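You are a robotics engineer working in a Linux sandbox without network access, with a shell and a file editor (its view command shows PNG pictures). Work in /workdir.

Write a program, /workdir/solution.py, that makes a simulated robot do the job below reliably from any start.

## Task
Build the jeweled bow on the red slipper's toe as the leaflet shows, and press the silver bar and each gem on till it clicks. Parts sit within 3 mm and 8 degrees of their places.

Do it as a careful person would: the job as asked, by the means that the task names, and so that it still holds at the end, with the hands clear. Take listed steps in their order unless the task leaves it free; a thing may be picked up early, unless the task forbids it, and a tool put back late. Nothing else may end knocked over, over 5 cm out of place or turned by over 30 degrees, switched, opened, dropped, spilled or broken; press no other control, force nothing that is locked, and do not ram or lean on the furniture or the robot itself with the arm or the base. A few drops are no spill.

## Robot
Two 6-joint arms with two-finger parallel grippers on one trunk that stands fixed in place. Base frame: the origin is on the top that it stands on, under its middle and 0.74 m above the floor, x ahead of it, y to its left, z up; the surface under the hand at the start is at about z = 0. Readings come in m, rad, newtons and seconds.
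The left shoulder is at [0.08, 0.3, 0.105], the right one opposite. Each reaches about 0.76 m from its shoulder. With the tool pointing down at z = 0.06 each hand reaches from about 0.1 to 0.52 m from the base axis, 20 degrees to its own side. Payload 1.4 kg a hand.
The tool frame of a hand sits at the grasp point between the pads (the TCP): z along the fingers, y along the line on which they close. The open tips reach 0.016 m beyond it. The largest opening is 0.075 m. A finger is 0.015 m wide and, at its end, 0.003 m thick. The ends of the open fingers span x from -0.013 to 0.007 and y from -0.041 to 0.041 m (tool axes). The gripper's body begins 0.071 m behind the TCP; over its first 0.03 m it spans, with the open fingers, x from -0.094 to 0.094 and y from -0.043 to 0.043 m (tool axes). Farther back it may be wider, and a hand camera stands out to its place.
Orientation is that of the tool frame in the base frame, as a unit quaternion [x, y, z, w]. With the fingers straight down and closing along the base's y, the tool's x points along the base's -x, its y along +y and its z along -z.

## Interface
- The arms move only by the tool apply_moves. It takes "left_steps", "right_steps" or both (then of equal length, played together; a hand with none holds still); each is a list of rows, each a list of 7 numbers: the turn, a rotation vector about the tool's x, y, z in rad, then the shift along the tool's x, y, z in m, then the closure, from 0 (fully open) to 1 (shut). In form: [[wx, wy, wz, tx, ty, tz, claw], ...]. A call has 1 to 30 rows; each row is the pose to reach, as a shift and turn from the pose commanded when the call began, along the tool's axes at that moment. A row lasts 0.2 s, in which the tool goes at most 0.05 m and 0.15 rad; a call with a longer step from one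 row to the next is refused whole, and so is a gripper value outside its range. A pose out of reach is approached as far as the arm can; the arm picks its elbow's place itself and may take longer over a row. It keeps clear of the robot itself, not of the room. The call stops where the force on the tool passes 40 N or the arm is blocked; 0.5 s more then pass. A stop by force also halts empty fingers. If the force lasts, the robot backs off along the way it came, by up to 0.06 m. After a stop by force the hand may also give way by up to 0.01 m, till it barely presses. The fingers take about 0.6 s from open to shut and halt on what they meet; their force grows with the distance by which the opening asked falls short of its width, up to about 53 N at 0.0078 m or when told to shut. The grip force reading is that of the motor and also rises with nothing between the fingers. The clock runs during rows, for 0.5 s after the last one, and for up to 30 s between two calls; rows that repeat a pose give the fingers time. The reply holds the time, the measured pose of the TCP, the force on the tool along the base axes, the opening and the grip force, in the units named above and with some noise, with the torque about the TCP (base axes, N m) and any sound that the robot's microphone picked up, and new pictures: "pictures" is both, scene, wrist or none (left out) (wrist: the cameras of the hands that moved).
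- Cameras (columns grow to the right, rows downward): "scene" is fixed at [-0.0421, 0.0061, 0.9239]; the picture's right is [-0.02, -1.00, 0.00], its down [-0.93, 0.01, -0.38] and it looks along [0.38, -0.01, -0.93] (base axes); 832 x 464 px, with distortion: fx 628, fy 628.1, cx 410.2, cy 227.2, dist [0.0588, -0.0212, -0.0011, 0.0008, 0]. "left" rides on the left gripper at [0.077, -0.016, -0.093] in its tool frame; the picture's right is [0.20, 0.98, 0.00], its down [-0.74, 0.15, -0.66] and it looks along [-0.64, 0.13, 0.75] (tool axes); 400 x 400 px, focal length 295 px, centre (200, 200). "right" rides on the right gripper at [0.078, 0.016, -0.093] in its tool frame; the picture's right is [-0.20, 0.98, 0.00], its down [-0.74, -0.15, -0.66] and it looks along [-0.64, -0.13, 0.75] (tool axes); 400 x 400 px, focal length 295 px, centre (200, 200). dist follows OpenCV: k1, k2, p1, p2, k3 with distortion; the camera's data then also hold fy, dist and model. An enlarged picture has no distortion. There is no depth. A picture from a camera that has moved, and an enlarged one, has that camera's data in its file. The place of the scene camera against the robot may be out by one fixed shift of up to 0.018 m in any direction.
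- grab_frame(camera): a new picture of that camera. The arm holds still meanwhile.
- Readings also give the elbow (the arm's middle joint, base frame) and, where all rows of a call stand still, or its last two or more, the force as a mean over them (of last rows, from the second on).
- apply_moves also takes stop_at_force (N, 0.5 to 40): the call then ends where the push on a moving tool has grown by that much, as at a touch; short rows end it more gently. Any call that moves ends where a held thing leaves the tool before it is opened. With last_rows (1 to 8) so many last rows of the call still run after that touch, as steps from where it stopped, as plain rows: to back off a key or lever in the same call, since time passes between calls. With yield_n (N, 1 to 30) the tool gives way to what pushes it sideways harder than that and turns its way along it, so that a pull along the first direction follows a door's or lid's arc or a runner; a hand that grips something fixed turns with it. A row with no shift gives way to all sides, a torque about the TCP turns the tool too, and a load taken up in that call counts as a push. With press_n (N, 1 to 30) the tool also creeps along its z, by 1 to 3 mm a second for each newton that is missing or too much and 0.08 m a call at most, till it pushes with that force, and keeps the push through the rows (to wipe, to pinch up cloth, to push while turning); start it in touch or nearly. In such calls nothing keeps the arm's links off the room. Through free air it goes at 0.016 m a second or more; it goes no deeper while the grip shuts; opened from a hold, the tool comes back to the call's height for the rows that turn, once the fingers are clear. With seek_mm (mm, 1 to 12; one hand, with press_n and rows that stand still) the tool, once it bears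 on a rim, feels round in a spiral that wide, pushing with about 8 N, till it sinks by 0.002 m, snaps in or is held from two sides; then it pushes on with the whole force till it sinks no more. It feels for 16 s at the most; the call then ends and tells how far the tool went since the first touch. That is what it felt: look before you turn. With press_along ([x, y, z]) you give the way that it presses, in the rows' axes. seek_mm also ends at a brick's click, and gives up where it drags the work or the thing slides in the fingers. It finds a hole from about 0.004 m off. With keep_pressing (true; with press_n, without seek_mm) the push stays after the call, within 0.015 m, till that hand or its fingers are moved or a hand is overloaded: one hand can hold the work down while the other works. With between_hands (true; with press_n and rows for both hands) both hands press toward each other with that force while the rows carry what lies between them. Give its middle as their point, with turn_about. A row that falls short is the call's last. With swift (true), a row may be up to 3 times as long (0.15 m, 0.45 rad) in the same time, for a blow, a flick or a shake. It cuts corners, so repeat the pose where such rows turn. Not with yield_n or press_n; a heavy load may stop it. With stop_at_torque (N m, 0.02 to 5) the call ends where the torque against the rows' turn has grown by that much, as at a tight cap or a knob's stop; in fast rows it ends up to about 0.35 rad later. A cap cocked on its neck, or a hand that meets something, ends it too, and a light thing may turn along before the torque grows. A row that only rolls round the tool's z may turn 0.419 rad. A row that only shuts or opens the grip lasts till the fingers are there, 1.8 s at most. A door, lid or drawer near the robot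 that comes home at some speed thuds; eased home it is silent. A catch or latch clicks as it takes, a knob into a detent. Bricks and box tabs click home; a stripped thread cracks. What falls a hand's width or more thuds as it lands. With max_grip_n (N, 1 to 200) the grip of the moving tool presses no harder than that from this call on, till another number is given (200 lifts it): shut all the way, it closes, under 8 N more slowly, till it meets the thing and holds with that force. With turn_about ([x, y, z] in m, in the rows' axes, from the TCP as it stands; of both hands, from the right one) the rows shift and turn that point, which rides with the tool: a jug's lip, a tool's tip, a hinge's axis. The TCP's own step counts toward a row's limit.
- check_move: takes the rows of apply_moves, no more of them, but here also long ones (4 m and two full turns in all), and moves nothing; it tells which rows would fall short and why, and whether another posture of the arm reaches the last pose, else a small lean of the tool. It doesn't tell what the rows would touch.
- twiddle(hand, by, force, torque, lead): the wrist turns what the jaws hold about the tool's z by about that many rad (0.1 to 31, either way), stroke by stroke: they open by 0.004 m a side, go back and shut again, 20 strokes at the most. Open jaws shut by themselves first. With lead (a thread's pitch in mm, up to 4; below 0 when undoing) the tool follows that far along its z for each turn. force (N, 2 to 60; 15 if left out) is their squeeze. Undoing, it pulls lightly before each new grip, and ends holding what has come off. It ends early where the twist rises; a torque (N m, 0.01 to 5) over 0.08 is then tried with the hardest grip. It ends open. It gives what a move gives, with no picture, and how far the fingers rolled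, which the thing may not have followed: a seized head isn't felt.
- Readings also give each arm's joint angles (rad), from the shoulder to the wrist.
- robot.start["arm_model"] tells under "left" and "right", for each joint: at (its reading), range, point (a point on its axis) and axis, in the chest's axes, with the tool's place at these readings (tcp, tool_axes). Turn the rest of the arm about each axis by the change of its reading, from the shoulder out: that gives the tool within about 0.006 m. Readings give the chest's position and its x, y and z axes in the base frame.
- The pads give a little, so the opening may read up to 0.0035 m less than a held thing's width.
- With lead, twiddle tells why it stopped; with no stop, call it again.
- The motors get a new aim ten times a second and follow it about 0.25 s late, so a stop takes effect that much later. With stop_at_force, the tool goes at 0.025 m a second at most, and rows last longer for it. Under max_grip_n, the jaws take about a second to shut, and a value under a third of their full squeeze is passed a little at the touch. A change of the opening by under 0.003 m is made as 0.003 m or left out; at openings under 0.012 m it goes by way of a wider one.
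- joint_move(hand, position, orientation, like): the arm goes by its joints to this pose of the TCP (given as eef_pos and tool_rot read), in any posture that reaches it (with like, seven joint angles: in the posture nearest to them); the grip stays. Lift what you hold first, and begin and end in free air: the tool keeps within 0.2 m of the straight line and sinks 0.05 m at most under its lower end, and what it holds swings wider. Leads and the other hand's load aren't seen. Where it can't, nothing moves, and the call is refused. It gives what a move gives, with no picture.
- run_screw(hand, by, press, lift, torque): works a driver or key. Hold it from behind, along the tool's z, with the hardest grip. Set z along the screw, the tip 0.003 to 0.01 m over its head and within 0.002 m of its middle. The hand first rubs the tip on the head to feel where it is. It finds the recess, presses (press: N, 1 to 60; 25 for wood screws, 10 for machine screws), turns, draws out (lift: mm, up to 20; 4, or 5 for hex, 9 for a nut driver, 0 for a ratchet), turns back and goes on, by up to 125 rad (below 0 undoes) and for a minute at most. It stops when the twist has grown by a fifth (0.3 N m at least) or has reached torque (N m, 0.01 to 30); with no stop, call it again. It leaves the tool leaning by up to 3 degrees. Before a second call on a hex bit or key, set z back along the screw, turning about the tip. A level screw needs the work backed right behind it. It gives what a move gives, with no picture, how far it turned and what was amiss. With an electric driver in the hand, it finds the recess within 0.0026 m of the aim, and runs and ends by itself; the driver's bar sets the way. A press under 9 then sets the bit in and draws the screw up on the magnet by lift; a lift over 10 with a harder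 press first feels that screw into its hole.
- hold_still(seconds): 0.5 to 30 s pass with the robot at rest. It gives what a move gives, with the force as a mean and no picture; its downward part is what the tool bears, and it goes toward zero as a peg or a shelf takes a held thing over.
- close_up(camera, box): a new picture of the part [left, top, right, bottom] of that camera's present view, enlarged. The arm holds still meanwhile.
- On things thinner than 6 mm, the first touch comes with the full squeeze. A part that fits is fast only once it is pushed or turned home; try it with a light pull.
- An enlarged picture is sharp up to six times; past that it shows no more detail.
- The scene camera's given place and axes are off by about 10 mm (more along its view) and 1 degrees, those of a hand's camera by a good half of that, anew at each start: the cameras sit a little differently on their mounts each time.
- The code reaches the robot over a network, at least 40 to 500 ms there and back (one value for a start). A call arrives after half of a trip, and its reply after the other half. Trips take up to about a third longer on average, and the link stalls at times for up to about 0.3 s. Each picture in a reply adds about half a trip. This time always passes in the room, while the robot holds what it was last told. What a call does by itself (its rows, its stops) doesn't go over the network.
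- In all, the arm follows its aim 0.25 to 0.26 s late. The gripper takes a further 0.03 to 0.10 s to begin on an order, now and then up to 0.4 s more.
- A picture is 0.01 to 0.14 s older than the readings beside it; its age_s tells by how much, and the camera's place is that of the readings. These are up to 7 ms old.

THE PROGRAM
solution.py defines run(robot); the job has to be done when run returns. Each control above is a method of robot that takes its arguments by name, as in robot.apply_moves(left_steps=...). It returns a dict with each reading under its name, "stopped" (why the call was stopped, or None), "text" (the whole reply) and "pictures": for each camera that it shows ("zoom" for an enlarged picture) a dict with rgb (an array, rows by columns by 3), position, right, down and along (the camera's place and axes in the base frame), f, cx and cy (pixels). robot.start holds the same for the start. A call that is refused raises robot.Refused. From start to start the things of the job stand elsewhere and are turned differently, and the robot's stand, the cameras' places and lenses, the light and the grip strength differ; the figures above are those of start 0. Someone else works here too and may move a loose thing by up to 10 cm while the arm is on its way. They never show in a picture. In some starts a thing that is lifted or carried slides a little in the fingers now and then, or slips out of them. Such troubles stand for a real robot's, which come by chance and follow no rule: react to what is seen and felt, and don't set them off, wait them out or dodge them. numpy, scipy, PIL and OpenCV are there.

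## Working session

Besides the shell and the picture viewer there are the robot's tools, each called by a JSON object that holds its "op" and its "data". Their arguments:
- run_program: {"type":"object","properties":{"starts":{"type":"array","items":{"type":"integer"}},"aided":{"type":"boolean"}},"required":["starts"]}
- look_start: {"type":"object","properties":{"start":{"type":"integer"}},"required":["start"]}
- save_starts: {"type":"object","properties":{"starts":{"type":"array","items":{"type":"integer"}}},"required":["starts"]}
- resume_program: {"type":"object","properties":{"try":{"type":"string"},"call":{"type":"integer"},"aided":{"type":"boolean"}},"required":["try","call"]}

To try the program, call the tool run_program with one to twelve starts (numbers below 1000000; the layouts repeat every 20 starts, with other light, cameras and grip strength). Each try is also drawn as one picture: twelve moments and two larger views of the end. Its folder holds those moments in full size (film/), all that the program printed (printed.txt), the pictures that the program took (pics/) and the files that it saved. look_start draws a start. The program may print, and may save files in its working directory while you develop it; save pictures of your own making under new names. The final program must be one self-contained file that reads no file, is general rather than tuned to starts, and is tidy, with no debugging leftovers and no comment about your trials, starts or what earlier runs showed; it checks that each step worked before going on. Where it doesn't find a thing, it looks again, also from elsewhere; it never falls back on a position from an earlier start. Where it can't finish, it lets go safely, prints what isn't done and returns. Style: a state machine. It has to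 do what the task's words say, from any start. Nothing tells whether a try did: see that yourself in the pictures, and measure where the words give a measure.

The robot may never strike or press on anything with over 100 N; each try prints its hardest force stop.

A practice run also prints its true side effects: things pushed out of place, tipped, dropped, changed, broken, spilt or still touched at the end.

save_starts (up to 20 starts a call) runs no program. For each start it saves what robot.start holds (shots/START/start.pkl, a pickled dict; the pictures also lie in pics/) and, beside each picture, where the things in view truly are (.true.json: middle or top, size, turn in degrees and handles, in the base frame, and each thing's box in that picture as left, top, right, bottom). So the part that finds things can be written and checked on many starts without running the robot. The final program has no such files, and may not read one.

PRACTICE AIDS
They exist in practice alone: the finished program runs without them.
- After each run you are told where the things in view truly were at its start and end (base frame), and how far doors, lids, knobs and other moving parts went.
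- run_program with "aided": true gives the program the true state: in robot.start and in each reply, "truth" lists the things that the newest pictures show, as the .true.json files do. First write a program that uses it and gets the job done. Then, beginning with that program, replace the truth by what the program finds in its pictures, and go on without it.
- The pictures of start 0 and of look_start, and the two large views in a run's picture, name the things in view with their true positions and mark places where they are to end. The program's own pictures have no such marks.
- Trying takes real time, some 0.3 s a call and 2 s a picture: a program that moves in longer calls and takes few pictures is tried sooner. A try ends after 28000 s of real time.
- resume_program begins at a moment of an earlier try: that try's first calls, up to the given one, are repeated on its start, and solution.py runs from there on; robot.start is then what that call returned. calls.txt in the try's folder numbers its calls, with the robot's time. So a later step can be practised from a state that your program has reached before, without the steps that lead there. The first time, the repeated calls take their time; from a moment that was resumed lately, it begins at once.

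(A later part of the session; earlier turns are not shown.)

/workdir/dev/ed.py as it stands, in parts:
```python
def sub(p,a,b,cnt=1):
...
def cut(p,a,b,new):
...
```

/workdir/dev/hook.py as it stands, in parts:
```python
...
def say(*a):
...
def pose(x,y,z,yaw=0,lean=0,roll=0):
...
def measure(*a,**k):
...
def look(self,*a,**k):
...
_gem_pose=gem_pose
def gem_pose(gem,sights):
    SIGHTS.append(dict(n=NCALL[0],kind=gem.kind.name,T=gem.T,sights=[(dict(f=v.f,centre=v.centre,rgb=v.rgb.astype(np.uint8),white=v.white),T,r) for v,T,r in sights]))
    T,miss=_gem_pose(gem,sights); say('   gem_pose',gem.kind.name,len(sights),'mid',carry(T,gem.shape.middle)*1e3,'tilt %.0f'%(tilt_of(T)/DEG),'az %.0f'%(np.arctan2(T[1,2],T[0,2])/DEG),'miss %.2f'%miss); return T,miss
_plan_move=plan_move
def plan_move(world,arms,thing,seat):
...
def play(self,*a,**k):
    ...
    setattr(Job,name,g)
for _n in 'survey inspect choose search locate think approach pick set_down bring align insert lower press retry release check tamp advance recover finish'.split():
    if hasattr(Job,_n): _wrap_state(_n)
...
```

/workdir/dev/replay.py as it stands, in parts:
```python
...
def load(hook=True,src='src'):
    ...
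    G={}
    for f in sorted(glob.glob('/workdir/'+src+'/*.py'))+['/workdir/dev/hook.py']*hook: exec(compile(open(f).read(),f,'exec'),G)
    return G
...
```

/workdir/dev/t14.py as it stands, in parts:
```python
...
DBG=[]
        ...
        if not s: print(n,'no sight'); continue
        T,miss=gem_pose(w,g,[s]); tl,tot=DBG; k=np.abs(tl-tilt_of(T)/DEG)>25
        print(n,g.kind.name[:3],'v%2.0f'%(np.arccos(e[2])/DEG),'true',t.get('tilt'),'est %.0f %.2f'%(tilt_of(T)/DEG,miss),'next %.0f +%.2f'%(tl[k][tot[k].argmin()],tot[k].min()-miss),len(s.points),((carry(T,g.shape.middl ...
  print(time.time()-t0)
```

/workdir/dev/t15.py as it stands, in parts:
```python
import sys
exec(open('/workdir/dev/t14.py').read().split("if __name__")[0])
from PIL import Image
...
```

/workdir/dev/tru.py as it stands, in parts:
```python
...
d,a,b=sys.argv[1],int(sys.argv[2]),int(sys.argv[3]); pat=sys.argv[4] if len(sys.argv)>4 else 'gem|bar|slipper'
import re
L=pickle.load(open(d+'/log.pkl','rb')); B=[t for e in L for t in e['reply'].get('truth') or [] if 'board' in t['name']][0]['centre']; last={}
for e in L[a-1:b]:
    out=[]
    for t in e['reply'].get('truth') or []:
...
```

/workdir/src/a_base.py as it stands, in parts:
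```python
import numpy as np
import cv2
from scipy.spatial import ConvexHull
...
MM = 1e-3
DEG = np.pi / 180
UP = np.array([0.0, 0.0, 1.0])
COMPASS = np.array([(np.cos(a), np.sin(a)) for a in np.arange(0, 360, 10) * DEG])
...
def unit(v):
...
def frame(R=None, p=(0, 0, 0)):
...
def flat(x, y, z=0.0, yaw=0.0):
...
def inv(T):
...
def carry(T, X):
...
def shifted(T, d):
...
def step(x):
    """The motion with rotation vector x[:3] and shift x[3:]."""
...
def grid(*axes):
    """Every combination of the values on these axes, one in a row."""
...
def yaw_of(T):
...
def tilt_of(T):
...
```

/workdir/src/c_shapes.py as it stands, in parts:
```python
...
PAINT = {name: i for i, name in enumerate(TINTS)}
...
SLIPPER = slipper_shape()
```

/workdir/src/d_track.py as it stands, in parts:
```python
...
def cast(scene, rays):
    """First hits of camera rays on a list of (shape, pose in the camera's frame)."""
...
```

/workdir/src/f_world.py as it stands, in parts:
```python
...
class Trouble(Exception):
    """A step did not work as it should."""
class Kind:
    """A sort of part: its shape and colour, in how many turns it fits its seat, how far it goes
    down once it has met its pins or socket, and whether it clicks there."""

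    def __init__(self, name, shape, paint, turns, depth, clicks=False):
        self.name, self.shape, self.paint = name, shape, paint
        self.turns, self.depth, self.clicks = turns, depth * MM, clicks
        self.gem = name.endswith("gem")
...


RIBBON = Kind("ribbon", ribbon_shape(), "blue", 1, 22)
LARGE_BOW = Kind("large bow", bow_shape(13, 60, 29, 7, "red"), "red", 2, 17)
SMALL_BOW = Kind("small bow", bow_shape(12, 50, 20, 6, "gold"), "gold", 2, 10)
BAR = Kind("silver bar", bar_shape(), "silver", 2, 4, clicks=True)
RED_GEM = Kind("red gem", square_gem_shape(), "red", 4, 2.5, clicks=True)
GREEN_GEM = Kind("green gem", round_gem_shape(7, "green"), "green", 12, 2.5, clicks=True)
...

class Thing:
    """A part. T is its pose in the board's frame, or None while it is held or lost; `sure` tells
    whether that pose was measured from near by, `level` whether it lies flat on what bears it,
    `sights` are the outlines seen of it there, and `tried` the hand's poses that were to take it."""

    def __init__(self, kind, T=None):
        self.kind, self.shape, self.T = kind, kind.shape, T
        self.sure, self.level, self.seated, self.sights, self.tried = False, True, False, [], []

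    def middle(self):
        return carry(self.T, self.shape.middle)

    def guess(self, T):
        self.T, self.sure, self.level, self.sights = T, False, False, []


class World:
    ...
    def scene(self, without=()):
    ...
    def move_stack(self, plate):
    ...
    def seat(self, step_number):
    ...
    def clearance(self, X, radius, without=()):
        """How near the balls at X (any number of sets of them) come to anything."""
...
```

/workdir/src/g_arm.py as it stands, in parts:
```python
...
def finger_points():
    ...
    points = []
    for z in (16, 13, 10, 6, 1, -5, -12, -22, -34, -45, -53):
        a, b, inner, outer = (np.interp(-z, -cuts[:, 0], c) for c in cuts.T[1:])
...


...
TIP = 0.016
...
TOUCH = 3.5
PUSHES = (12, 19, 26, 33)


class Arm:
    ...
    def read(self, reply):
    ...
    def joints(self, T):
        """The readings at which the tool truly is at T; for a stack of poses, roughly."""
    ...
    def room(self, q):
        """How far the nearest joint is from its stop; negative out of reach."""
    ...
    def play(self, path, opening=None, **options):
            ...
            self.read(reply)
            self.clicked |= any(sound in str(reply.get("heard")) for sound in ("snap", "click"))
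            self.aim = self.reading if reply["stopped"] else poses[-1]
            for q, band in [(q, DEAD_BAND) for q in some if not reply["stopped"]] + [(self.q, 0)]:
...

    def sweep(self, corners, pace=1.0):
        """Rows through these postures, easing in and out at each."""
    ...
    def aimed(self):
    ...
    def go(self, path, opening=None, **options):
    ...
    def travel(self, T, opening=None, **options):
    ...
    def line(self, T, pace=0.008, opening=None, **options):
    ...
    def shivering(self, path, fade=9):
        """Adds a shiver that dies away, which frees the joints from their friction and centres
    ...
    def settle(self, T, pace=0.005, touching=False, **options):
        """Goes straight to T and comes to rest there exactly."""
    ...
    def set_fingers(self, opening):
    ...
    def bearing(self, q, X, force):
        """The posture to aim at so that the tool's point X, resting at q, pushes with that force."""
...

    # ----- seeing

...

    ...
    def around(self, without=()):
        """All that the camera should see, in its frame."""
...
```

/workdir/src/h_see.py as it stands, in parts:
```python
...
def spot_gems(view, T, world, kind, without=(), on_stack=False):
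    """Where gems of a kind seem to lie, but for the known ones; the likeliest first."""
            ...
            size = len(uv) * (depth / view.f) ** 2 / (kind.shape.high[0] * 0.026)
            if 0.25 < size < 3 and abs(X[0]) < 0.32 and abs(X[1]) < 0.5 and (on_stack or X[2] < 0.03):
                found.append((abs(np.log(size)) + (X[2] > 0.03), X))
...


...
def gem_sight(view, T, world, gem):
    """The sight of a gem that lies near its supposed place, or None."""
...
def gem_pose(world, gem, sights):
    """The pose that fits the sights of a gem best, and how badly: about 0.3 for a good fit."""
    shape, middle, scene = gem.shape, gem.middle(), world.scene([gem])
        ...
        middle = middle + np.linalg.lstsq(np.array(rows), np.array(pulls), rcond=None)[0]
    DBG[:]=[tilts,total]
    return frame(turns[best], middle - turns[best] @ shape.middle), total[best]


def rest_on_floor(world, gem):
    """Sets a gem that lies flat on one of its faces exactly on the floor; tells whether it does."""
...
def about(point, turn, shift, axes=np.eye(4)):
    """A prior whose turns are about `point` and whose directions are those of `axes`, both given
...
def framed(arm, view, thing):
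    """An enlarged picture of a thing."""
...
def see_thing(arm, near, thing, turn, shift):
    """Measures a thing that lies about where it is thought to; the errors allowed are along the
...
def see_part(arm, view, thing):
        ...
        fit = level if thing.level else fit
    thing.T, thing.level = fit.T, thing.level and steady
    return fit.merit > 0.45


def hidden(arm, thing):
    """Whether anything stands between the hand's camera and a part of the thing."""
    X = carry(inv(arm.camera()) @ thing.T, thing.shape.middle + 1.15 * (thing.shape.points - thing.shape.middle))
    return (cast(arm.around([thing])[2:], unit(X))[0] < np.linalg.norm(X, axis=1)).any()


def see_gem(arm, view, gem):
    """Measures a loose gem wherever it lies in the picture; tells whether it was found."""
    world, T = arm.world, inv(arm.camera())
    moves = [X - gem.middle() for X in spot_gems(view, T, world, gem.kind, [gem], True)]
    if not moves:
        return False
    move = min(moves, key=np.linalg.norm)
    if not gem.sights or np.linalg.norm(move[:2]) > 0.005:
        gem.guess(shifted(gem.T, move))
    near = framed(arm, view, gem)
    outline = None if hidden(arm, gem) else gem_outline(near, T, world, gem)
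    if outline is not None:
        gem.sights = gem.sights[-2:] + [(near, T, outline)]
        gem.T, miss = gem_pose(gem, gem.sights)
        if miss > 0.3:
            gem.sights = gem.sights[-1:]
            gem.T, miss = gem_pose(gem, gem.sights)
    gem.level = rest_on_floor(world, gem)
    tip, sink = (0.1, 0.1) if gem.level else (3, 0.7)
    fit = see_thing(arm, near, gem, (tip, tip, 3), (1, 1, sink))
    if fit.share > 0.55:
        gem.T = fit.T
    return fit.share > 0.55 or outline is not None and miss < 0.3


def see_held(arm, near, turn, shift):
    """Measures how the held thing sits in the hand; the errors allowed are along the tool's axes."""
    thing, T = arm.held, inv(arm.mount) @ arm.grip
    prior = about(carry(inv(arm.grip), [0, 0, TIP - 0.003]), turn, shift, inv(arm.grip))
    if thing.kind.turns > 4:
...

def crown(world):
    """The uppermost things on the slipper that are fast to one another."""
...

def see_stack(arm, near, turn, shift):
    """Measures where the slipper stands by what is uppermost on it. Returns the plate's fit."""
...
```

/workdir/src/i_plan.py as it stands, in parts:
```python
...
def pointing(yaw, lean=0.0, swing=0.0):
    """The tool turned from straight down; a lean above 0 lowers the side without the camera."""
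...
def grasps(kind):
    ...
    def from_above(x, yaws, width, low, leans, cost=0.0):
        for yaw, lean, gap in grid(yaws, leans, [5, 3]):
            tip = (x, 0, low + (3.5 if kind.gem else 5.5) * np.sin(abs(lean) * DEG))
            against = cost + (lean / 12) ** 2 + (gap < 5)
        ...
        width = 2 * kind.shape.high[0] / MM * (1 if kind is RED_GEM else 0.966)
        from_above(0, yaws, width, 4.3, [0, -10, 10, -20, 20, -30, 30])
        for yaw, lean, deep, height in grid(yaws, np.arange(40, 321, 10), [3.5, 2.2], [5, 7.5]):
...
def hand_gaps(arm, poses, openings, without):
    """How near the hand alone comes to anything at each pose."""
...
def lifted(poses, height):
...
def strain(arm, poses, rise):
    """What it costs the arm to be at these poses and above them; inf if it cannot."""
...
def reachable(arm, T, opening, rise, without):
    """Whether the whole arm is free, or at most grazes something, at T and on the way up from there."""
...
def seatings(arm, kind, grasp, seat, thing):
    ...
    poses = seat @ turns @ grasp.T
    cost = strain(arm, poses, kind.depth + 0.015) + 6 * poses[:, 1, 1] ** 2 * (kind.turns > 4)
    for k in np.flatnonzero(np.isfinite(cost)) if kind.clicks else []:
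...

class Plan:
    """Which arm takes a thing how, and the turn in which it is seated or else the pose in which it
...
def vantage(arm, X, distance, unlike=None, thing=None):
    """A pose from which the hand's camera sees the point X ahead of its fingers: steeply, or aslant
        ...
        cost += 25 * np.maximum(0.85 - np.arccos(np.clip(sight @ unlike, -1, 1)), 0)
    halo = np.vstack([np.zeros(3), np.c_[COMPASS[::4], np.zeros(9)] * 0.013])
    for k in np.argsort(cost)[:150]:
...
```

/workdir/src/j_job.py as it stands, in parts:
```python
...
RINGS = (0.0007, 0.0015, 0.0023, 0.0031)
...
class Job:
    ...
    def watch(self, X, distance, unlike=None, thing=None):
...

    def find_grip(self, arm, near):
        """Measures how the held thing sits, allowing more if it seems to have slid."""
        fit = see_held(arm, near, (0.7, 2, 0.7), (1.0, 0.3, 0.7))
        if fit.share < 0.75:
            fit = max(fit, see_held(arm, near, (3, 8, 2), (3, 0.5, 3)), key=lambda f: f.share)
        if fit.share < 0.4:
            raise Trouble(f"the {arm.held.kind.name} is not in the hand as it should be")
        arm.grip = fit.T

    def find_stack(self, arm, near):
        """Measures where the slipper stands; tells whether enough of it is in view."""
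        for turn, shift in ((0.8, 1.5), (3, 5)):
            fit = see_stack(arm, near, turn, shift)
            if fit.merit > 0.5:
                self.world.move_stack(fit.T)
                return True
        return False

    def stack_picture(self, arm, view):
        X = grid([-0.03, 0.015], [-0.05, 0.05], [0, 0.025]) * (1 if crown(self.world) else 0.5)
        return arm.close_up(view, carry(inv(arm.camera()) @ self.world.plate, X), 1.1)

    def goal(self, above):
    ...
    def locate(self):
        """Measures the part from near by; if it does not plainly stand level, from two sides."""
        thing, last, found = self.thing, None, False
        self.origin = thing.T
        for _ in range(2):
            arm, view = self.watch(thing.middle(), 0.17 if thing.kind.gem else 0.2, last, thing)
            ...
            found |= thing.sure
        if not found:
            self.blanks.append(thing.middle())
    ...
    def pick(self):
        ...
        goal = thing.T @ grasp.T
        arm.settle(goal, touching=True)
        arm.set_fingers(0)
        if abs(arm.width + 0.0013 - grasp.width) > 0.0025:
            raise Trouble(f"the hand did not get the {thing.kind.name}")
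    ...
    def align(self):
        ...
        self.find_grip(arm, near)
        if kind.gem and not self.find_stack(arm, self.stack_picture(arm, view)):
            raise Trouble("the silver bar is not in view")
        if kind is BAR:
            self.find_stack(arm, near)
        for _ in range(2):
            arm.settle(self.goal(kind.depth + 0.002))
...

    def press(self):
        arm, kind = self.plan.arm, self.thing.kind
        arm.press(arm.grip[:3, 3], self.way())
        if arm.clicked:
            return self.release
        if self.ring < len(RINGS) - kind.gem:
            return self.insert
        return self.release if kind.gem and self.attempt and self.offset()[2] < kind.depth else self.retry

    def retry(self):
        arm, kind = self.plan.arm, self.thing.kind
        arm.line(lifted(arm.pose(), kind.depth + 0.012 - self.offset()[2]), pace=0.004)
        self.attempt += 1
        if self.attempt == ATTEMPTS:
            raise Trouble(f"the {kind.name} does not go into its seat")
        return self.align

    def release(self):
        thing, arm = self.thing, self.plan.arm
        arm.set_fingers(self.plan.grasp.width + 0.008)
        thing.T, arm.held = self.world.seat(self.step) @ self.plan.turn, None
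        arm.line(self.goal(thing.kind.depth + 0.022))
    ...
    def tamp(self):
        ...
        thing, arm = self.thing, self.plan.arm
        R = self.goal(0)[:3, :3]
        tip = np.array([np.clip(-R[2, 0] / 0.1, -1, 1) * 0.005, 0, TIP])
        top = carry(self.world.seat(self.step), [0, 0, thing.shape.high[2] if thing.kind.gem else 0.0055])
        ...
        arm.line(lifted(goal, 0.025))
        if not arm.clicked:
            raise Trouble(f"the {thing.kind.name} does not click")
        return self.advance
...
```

View /workdir/v.png

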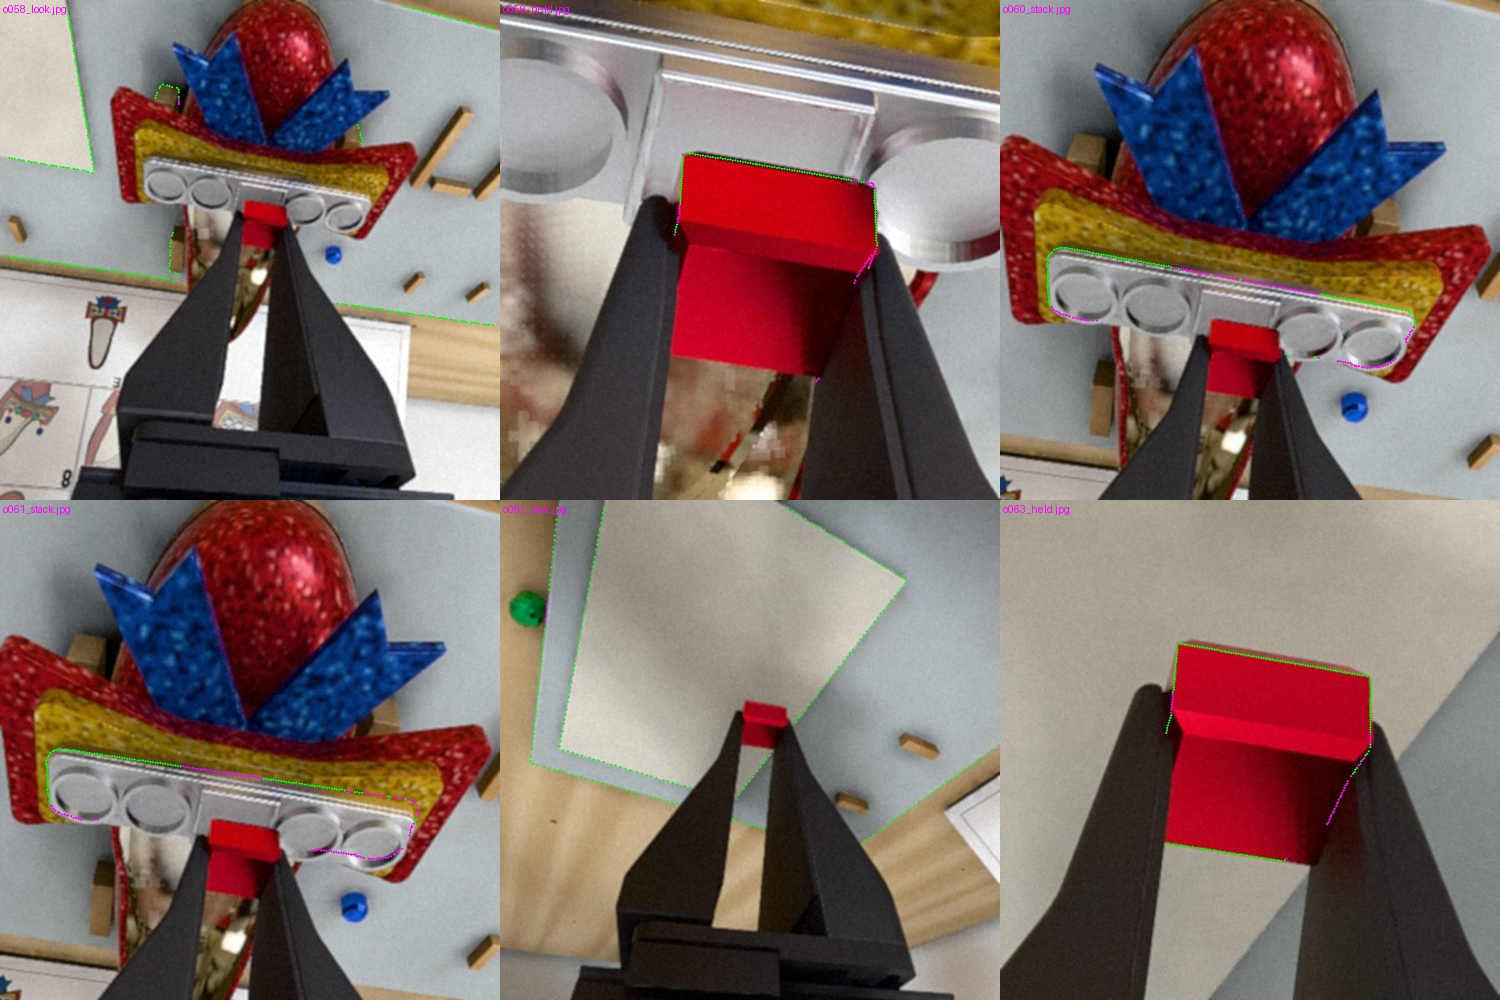

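```bash
cd /workdir && python3 - <<'EOF'
exec(open('/workdir/dev/ed.py').read())
# gem pose: margin, occlusion
sub('src/h_see.py',"    DBG[:]=[tilts,total]\n    return frame(turns[best], middle - turns[best] @ shape.middle), total[best]",
"""    lead = total[np.abs(tilts - tilts[best]) > 25].min() - total[best]
    return frame(turns[best], middle - turns[best] @ shape.middle), total[best], lead""")
sub('src/h_see.py','"""The pose that fits the sights of a gem best, and how badly: about 0.3 for a good fit."""','"""The pose that fits the sights of a gem best, how badly (about 0.3 for a good fit), and by how much\n    it leads any other tilt."""')
cut('src/h_see.py',"def hidden(","def see_held(",'''def hidden(arm, thing):
    """Whether anything stands between the hand's camera and a part of the thing."""
    X = carry(thing.T, thing.shape.points)
    X = carry(inv(arm.camera()), X[X[:, 2] > X[:, 2].min() + 0.002])
    return (cast(arm.around([thing]), unit(X))[0] < np.linalg.norm(X, axis=1) - 0.002).any()


def see_gem(arm, view, gem):
    """Measures a loose gem wherever it lies in the picture; tells whether it was found."""
    world, T = arm.world, inv(arm.camera())
    moves = [X - gem.middle() for X in spot_gems(view, T, world, gem.kind, [gem], True)]
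    if not moves:
        return False
    move = min(moves, key=np.linalg.norm)
    if not gem.sights or np.linalg.norm(move[:2]) > 0.006:
        gem.guess(shifted(gem.T, move))
    near, miss = framed(arm, view, gem), np.inf
    sight = None if gem.sure and hidden(arm, gem) else gem_sight(near, T, world, gem)
    if sight:
        gem.sights = gem.sights[-1:] + [sight]
        gem.T, miss, lead = gem_pose(world, gem, gem.sights)
        if miss > 0.6 and len(gem.sights) > 1:
            alone = gem_pose(world, gem, [sight])
            if alone[1] < miss - 0.15:
                gem.sights, (gem.T, miss, lead) = [sight], alone
        gem.plain = miss < 0.6 and lead > 0.15
    gem.level = rest_on_floor(world, gem)
    tip, sink = (0.1, 0.1) if gem.level else (3, 0.7)
    fit = see_thing(arm, near, gem, (tip, tip, 3), (1, 1, sink))
    if fit.share > 0.55:
        gem.T = fit.T
    return fit.share > 0.55 or miss < 0.8


''')
sub('src/h_see.py',"    thing.T, thing.level = fit.T, thing.level and steady\n","    thing.T, thing.level, thing.plain = fit.T, thing.level and steady, fit.merit > 0.6\n")
sub('src/h_see.py',"if 0.25 < size < 3 and abs(X[0]) < 0.32 and abs(X[1]) < 0.5 and (on_stack or X[2] < 0.03):",
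"""ahead, aside, _ = carry(inv(world.leaflet), X)
            within = abs(X[0]) < 0.32 and abs(X[1]) < 0.5 and (ahead < 0.002 or abs(aside) > 0.23)
            if 0.25 < size < 3 and within and (on_stack or X[2] < 0.03):""")
cut('src/h_see.py',"def see_stack(",None,'''def see_stack(arm, near, top, turn, shift):
    """Measures where the slipper stands by these things on it. Returns the plate's fit."""
    world, camera = arm.world, arm.camera()
    parts = [(t.shape, inv(world.plate) @ t.T) for t in top] or [(SLIPPER, np.eye(4))]
    others = [(shape, T) for shape, T in arm.around(top) if top or shape is not SLIPPER]
    droop, edge = 7 * any(t.kind is RIBBON for t in top), frame(None, (-0.0108, 0, 0))
    T = inv(camera) @ world.plate @ edge @ step([0, -droop * DEG, 0, 0, 0, 0]) @ inv(edge)
    fit = measure([near], T, about(edge[:3, 3], (0.1, 0.1 + droop / 2, turn), (shift, shift, 0.1)), parts, others)
    plate = camera @ fit.T
    fit.T = flat(*carry(plate, UP * 0.0025)[:2], world.plate[2, 3], yaw_of(plate))
    return fit
''')
cut('src/f_world.py',"class Thing:","    def middle(self):",'''class Thing:
    """A part. T is its pose in the board's frame, or None while it is held or lost. `sure` tells
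    whether that pose was measured from near by, `plain` whether beyond doubt, and `level` whether it
    lies flat on what bears it; `sights` were taken of it there, and `tried` are the hands' poses that
    were to take it."""

    def __init__(self, kind, T=None):
        self.kind, self.shape, self.seated, self.tried = kind, kind.shape, False, []
        self.guess(T)
        self.level = True

''')
sub('src/f_world.py',"self.T, self.sure, self.level, self.sights = T, False, False, []","self.T, self.sure, self.plain, self.level, self.sights = T, False, False, False, []")
# arm
sub('src/g_arm.py',"for z in (16, 13, 10, 6, 1, -5,","for z in (16, 14, 12, 10, 8, 6, 1, -5,")
sub('src/g_arm.py',"""            self.clicked |= any(sound in str(reply.get("heard")) for sound in ("snap", "click"))
""","""            for sound in re.findall("snap|click|pop", str(reply.get("heard"))):
                self.clicked = sound != "pop"
""")
sub('src/a_base.py',"import numpy as np\n","import re\n\nimport numpy as np\n")
cut('src/g_arm.py',"    def press(self","    # ----- seeing",'''    def press(self, X, way, pushes):
        """Pushes with the tool's point X, harder step by step, till there is a click; then eases off."""
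        touch = self.q
        for force in pushes:
            if self.clicked:
                break
            a, b = self.aimed(), self.bearing(self.q, X, force * way)
            if self.play(list(self.shivering([a + (b - a) * min(k / 4, 1) for k in range(1, 8)])))["stopped"]:
                break
        eased = self.joints(shifted(self.pose(touch), -0.002 * UP)) if self.clicked else touch
        self.go(self.sweep([self.aimed(), eased], 0.7))

''')
sub('src/g_arm.py',"PUSHES = (12, 19, 26, 33)\n","")
sub('src/f_world.py','''    """A sort of part: its shape and colour, in how many turns it fits its seat, how far it goes
    down once it has met its pins or socket, and whether it clicks there."""

    def __init__(self, name, shape, paint, turns, depth, clicks=False):
        self.name, self.shape, self.paint = name, shape, paint
        self.turns, self.depth, self.clicks = turns, depth * MM, clicks''','''    """A sort of part: its shape and colour, in how many turns it fits its seat, how far it goes
    down once it has met its pins or socket, and the forces to try if it has to click there."""

    def __init__(self, name, shape, paint, turns, depth, pushes=()):
        self.name, self.shape, self.paint = name, shape, paint
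        self.turns, self.depth, self.pushes, self.clicks = turns, depth * MM, pushes, bool(pushes)''')
sub('src/f_world.py',"4, clicks=True)","4, (12, 19, 26, 33))")
sub('src/f_world.py',"2.5, clicks=True)","2.5, (12, 19, 26))",3)
# planning
sub('src/i_plan.py',"width, 4.3, [0,","width, 4.8, [0,")
sub('src/i_plan.py',"(3.5 if kind.gem else 5.5) * np.sin","4.5 * np.sin")
cut('src/i_plan.py',"    cost = strain(arm, poses, kind.depth + 0.015)","class Plan:",'''    cost = strain(arm, poses, kind.depth + 0.015) + (6 if kind.turns > 4 else 2) * kind.gem * poses[:, 1, 1] ** 2
    for k in np.flatnonzero(np.isfinite(cost)):
        q = arm.bearing(arm.joints(poses[k]), inv(grasp.T)[:3, 3], -max(kind.pushes, default=0) * UP)
        gaps = hand_gaps(arm, lifted(poses[[k, k]], [0, 0.002]), [grasp.width, grasp.width + 0.006], [thing])
        cost[k] += 20 * max(-arm.room(q), 0) + (np.inf if gaps.min() < 0 else max(0.0038 - gaps[1], 0) / 0.0005)
    for k in np.argsort(cost)[:6]:
        if np.isfinite(cost[k]) and reachable(arm, poses[k], grasp.width + 0.008, kind.depth + 0.015, [thing]):
            return cost[k], turns[k]
    return np.inf, None


''')
cut('src/i_plan.py',"    halo = np.vstack([np.zeros(3), np.c_[COMPASS",None,'''    halo, best = X + np.c_[COMPASS[::4] * 0.008, np.full(9, -0.003)], (np.inf, None)
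    for k in np.argsort(cost)[:150]:
        if cost[k] >= best[0]:
            break
        if thing:
            T = inv(poses[k] @ arm.mount)
            C = np.vstack([carry(T, halo), carry(T, X) + np.c_[COMPASS[::4], np.zeros(9)] * 0.013])
            depth, paint = cast([(shape, T @ P) for shape, P in arm.world.scene([thing])], unit(C))
            cost[k] += 1.5 * np.sum(depth[:9] < np.linalg.norm(C[:9], axis=1))
            cost[k] += 2 * np.isin(paint[9:], [PAINT[thing.kind.paint], PAINT["other"]]).sum()
        if cost[k] < best[0] and arm.clearance([q[k]], max(arm.width, 0.05))[0] > 0.014:
            best = cost[k], poses[k]
    return best if np.isfinite(best[0]) else None


def tamping(arm, thing, seat):
    """A pose in which the shut fingertips rest on the middle of a thing in its seat, and the point of
    the tool that touches it."""
    top = carry(seat, [0, 0, thing.shape.high[2] if thing.kind.gem else 0.0055])
    angles = grid(np.arange(0, 360, 15), [0, -8, 8, -16, 16]) * DEG
    tips = np.c_[-np.sign(angles[:, 1]) * 0.0045, 0 * angles[:, 1], 0 * angles[:, 1] + TIP]
    poses = np.array([frame(pointing(*a), top - pointing(*a) @ tip) for a, tip in zip(angles, tips)])
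    cost = strain(arm, poses, 0.02) + 30 * np.abs(angles[:, 1]) + np.nan_to_num(np.abs(arm.joints(poses) - arm.q).sum(1))
    cost += np.maximum(0.004 - hand_gaps(arm, lifted(poses, 0.002), np.zeros(len(poses)), [thing]), 0) / 0.0005
    for k in np.argsort(cost)[:12]:
        if np.isfinite(cost[k]) and reachable(arm, lifted(poses[k], 0.002), 0, 0.02, [thing]):
            return poses[k], tips[k]
    raise Trouble(f"the fingertips do not reach the {thing.kind.name}")
''')
# job
cut('src/j_job.py',"    def find_grip(","    def stack_picture(",'''    def find_grip(self, arm, near):
        """Measures how the held thing sits, allowing more if it seems to have slid."""
        fit = see_held(arm, near, (0.7, 2, 0.7), (1.0, 0.3, 0.7))
        if fit.share < 0.75:
            slid = see_held(arm, near, (1.5, 8, 1.5), (3, 0.4, 3))
            fit = slid if slid.share > fit.share + 0.15 else fit
        if fit.share < 0.4:
            raise Trouble(f"the {arm.held.kind.name} is not in the hand as it should be")
        arm.grip = fit.T

    def find_stack(self, arm, near):
        """Measures where the slipper stands; tells whether enough of it is in view."""
        top = crown(self.world)
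        bows = [t for t in self.world.things if t.seated and t.kind in (LARGE_BOW, SMALL_BOW) and t not in top]
        for things, turn, shift, merit in ((top, 0.8, 1.5, 0.6), (top + bows, 0.8, 1.5, 0.5), (top + bows, 3, 5, 0.5)):
            fit = see_stack(arm, near, things, turn, shift)
            if fit.merit > merit:
                self.world.move_stack(fit.T)
                return True
        return False

''')
cut('src/j_job.py',"        self.origin = thing.T\n        for _ in range(2):","        if not found:",'''        self.origin, distance = thing.T, 0.17 if thing.kind.gem else 0.2
        for _ in range(3):
            if not any(vantage(arm, thing.middle(), distance) for arm in self.arms):
                break
            arm, view = self.watch(thing.middle(), distance, last, thing)
            before, second, last = thing.T, last is not None, unit(thing.middle() - arm.camera()[:3, 3])
            if not self.size_up(arm, view):
                thing.T = before
            found |= thing.sure
            if thing.sure and thing.plain and (second or thing.level) or second and not found:
                break
''')
sub('src/j_job.py',"if it does not plainly stand level, from two sides","if it does not plainly lie level, from more than one side")
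sub('src/j_job.py',"""        arm.settle(goal, touching=True)
        arm.set_fingers(0)
""","""        arm.settle(goal, touching=not thing.kind.gem)
        if thing.kind.gem and np.abs(arm.pose() - goal)[:3, 3].max() > 0.0009:
            arm.settle(goal, touching=True)
        arm.set_fingers(0)
""")
sub('src/j_job.py',"""        if kind.gem and not self.find_stack(arm, self.stack_picture(arm, view)):
            raise Trouble("the silver bar is not in view")
        if kind is BAR:
            self.find_stack(arm, near)
""","""        if kind.clicks:
            self.find_stack(arm, self.stack_picture(arm, view) if kind.gem else near)
""")
cut('src/j_job.py',"    def press(self):","    def retry(self):",'''    def press(self):
        arm, kind = self.plan.arm, self.thing.kind
        arm.press(arm.grip[:3, 3], self.way(), kind.pushes)
        if arm.clicked:
            return self.release
        if kind.gem:
            return self.examine
        return self.insert if self.ring < len(RINGS) else self.retry

    def examine(self):
        """Looks whether a gem that did not click is in its socket, so that it may be let go and tamped."""
        arm = self.plan.arm
        view = arm.look()
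        self.find_grip(arm, framed(arm, view, self.thing))
        self.find_stack(arm, self.stack_picture(arm, view))
        upright = tilt_of(arm.pose() @ arm.grip) < 5 * DEG
        if upright and np.linalg.norm(self.offset()[:2]) < 0.0013 and self.offset()[2] < 0.003:
            return self.release
        return self.insert if self.ring < 2 else self.retry

''')
cut('src/j_job.py',"        R = self.goal(0)[:3, :3]\n","        if not arm.clicked:\n            raise",'''        goal, tip = tamping(arm, thing, self.world.seat(self.step))
        arm.look(arm.travel(lifted(goal, 0.02), 0, pictures="wrist"))
        arm.settle(lifted(goal, 0.006))
        arm.settle(lifted(goal, -0.001), pace=0.002, touching=True)
        arm.press(tip, self.way(), BAR.pushes)
        arm.line(lifted(goal, 0.025))
''')
sub('dev/hook.py',"retry release","examine retry release")
cut('dev/hook.py',"def gem_pose(gem","_plan_move=",'''def gem_pose(world,gem,sights):
    SIGHTS.append(dict(n=NCALL[0],kind=gem.kind.name,T=gem.T,sights=[(dict(f=s.view.f,centre=s.view.centre,rgb=s.view.rgb.astype(np.uint8),white=s.view.white),s.T,s.reach) for s in sights[-1:]]))
    T,miss,lead=_gem_pose(world,gem,sights); say('   gem_pose',gem.kind.name,len(sights),'mid',carry(T,gem.shape.middle)*1e3,'tilt %.0f'%(tilt_of(T)/DEG),'az %.0f'%(np.arctan2(T[1,2],T[0,2])/DEG),'miss %.2f lead %.2f'%(miss,lead)); return T,miss,lead
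''')
sub('dev/t14.py',"T,miss=gem_pose(w,g,[s]); tl,tot=DBG; k=np.abs(tl-tilt_of(T)/DEG)>25","T,miss,lead=gem_pose(w,g,[s])")
sub('dev/t14.py',"'next %.0f +%.2f'%(tl[k][tot[k].argmin()],tot[k].min()-miss)","'lead %.2f'%lead")
EOF
cat dev/t8.py | head -50
```

```text
# offline planner test
exec(open('/workdir/dev/world0.py').read())
import time
class R0:
    def __init__(s,st): s.start=st
def make(s):
    st=load_start(s); w=World(); b=BOARDS[s]; w.base=inv(flat(b[0],b[1]))
    tr=truth(s); lf=[t for t in tr if 'leaflet' in t['name']]
    if lf: lf=lf[0]; w.leaflet=flat(lf['centre'][0]-b[0],lf['centre'][1]-b[1],0,(lf['yaw']+90)*DEG)@flat(-.0965,0)
    L,R=Arm(R0(st),'left',w),Arm(R0(st),'right',w); L.other,R.other=R,L
    w.things=w.things[:4]
    for a in (L,R):
        a.q=a.rest; a.ready=True
    for t in tr:
        if 'gem' in t['name']:
            kind=RED_GEM if 'square' in t['name'] else GREEN_GEM if max(t['size'])>.0135 else BLUE_GEM
            p=np.array(t['centre'])-[b[0],b[1],0]
            g=Thing(kind,frame(rot(UP*t['yaw']*DEG)@rot([t['tilt']*DEG,0,0]))); g.T=shifted(g.T,p-g.middle()); rest_on_floor(w,g); w.things.append(g)
    return w,L,R
if __name__=='__main__':
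  np.set_printoptions(precision=2)
  for s in map(int,sys.argv[1:]):
    w,L,R=make(s); print('layout',s,BOARDS[s])
    for k,(kind,_,_) in enumerate(STEPS):
        left=[t for t in w.things if t.kind is kind and not t.seated]
        if not left: print('  missing',kind.name); continue
        th=left[0]; out='  %-10s (%4.0f %4.0f t%3.0f)'%(kind.name,*th.middle()[:2]*1e3,tilt_of(th.T)/DEG)
        v=[vantage(a,th.middle(),.17,None,th) for a in (L,R)]; out+=' v'+''.join('-' if x is None else 'LR'[i] for i,x in enumerate(v))
        for n in range(5):
            t=time.time()
            try: p=plan_move(w,[L,R],th,w.seat(k))
            except Trouble as e: out+=' !! %s'%e; break
            T=th.T@p.grasp.T
            out+=' | %s c%.1f lean%.0f %.1fs'%(p.arm.side[0],p.cost,np.arccos(-T[2,2])/DEG,time.time()-t)
            if p.rest is None: break
            th.T=p.rest; tl=tilt_of(th.T)/DEG; out+=' ->(%.0f %.0f t%.0f)'%(*th.middle()[:2]*1e3,tl)
            new=0 if tl<36 else 90 if tl<140 else 180
            if kind.gem and tl>.1:
                ax=unit(np.cross(UP,th.T[:3,2])); m=th.middle(); th.T=frame(rot(ax*(new-tl)*DEG)@th.T[:3,:3]); th.T=shifted(th.T,m-th.middle()); th.T=shifted(th.T,UP*(w.floor(m)[0]-carry(th.T,th.shape.points)[:,2].min()))
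        print(out); th.T=w.seat(k)@(p.turn if p.turn is not None else np.eye(4)); th.seated=True
```

```bash
cd /workdir && ls && wc -l src/*.py dev/*.py
```

```text
a.png
b.png
build.py
c.png
d.png
dev
keep
mont.py
pics
runs
sheet0.png
sheet1.png
shots
solution.py
src
start0
t1.py
tab.py
tr.sh
v.png
v2.png
    95 src/a_base.py
    83 src/b_kin.py
   191 src/c_shapes.py
   254 src/d_track.py
    83 src/e_find.py
   102 src/f_world.py
   383 src/g_arm.py
   312 src/h_see.py
   242 src/i_plan.py
   411 src/j_job.py
    17 dev/bar1.py
    44 dev/cal.py
    14 dev/colors.py
    29 dev/cv.py
     4 dev/ed.py
    19 dev/exp1.py
    39 dev/exp2.py
    23 dev/exp3.py
    42 dev/exp4.py
    24 dev/exp5.py
    17 dev/exp6.py
    32 dev/exp_common.py
    24 dev/fing.py
    12 dev/fing2.py
    35 dev/fing3.py
    25 dev/gem1.py
    73 dev/geo.py
     8 dev/geo2.py
    48 dev/geo3.py
   126 dev/hook.py
    21 dev/jl.py
    36 dev/lib.py
    15 dev/ml.py
    26 dev/ortho.py
    19 dev/r1.py
     6 dev/r2.py
    39 dev/replay.py
     9 dev/t10.py
    22 dev/t11.py
     5 dev/t12.py
    10 dev/t13.py
    28 dev/t14.py
    11 dev/t15.py
    20 dev/t2.py
    23 dev/t3.py
    43 dev/t4.py
    13 dev/t5.py
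    15 dev/t6.py
    11 dev/t7.py
    40 dev/t8.py
     9 dev/t9.py
    14 dev/tru.py
    12 dev/world0.py
  3258 total
```

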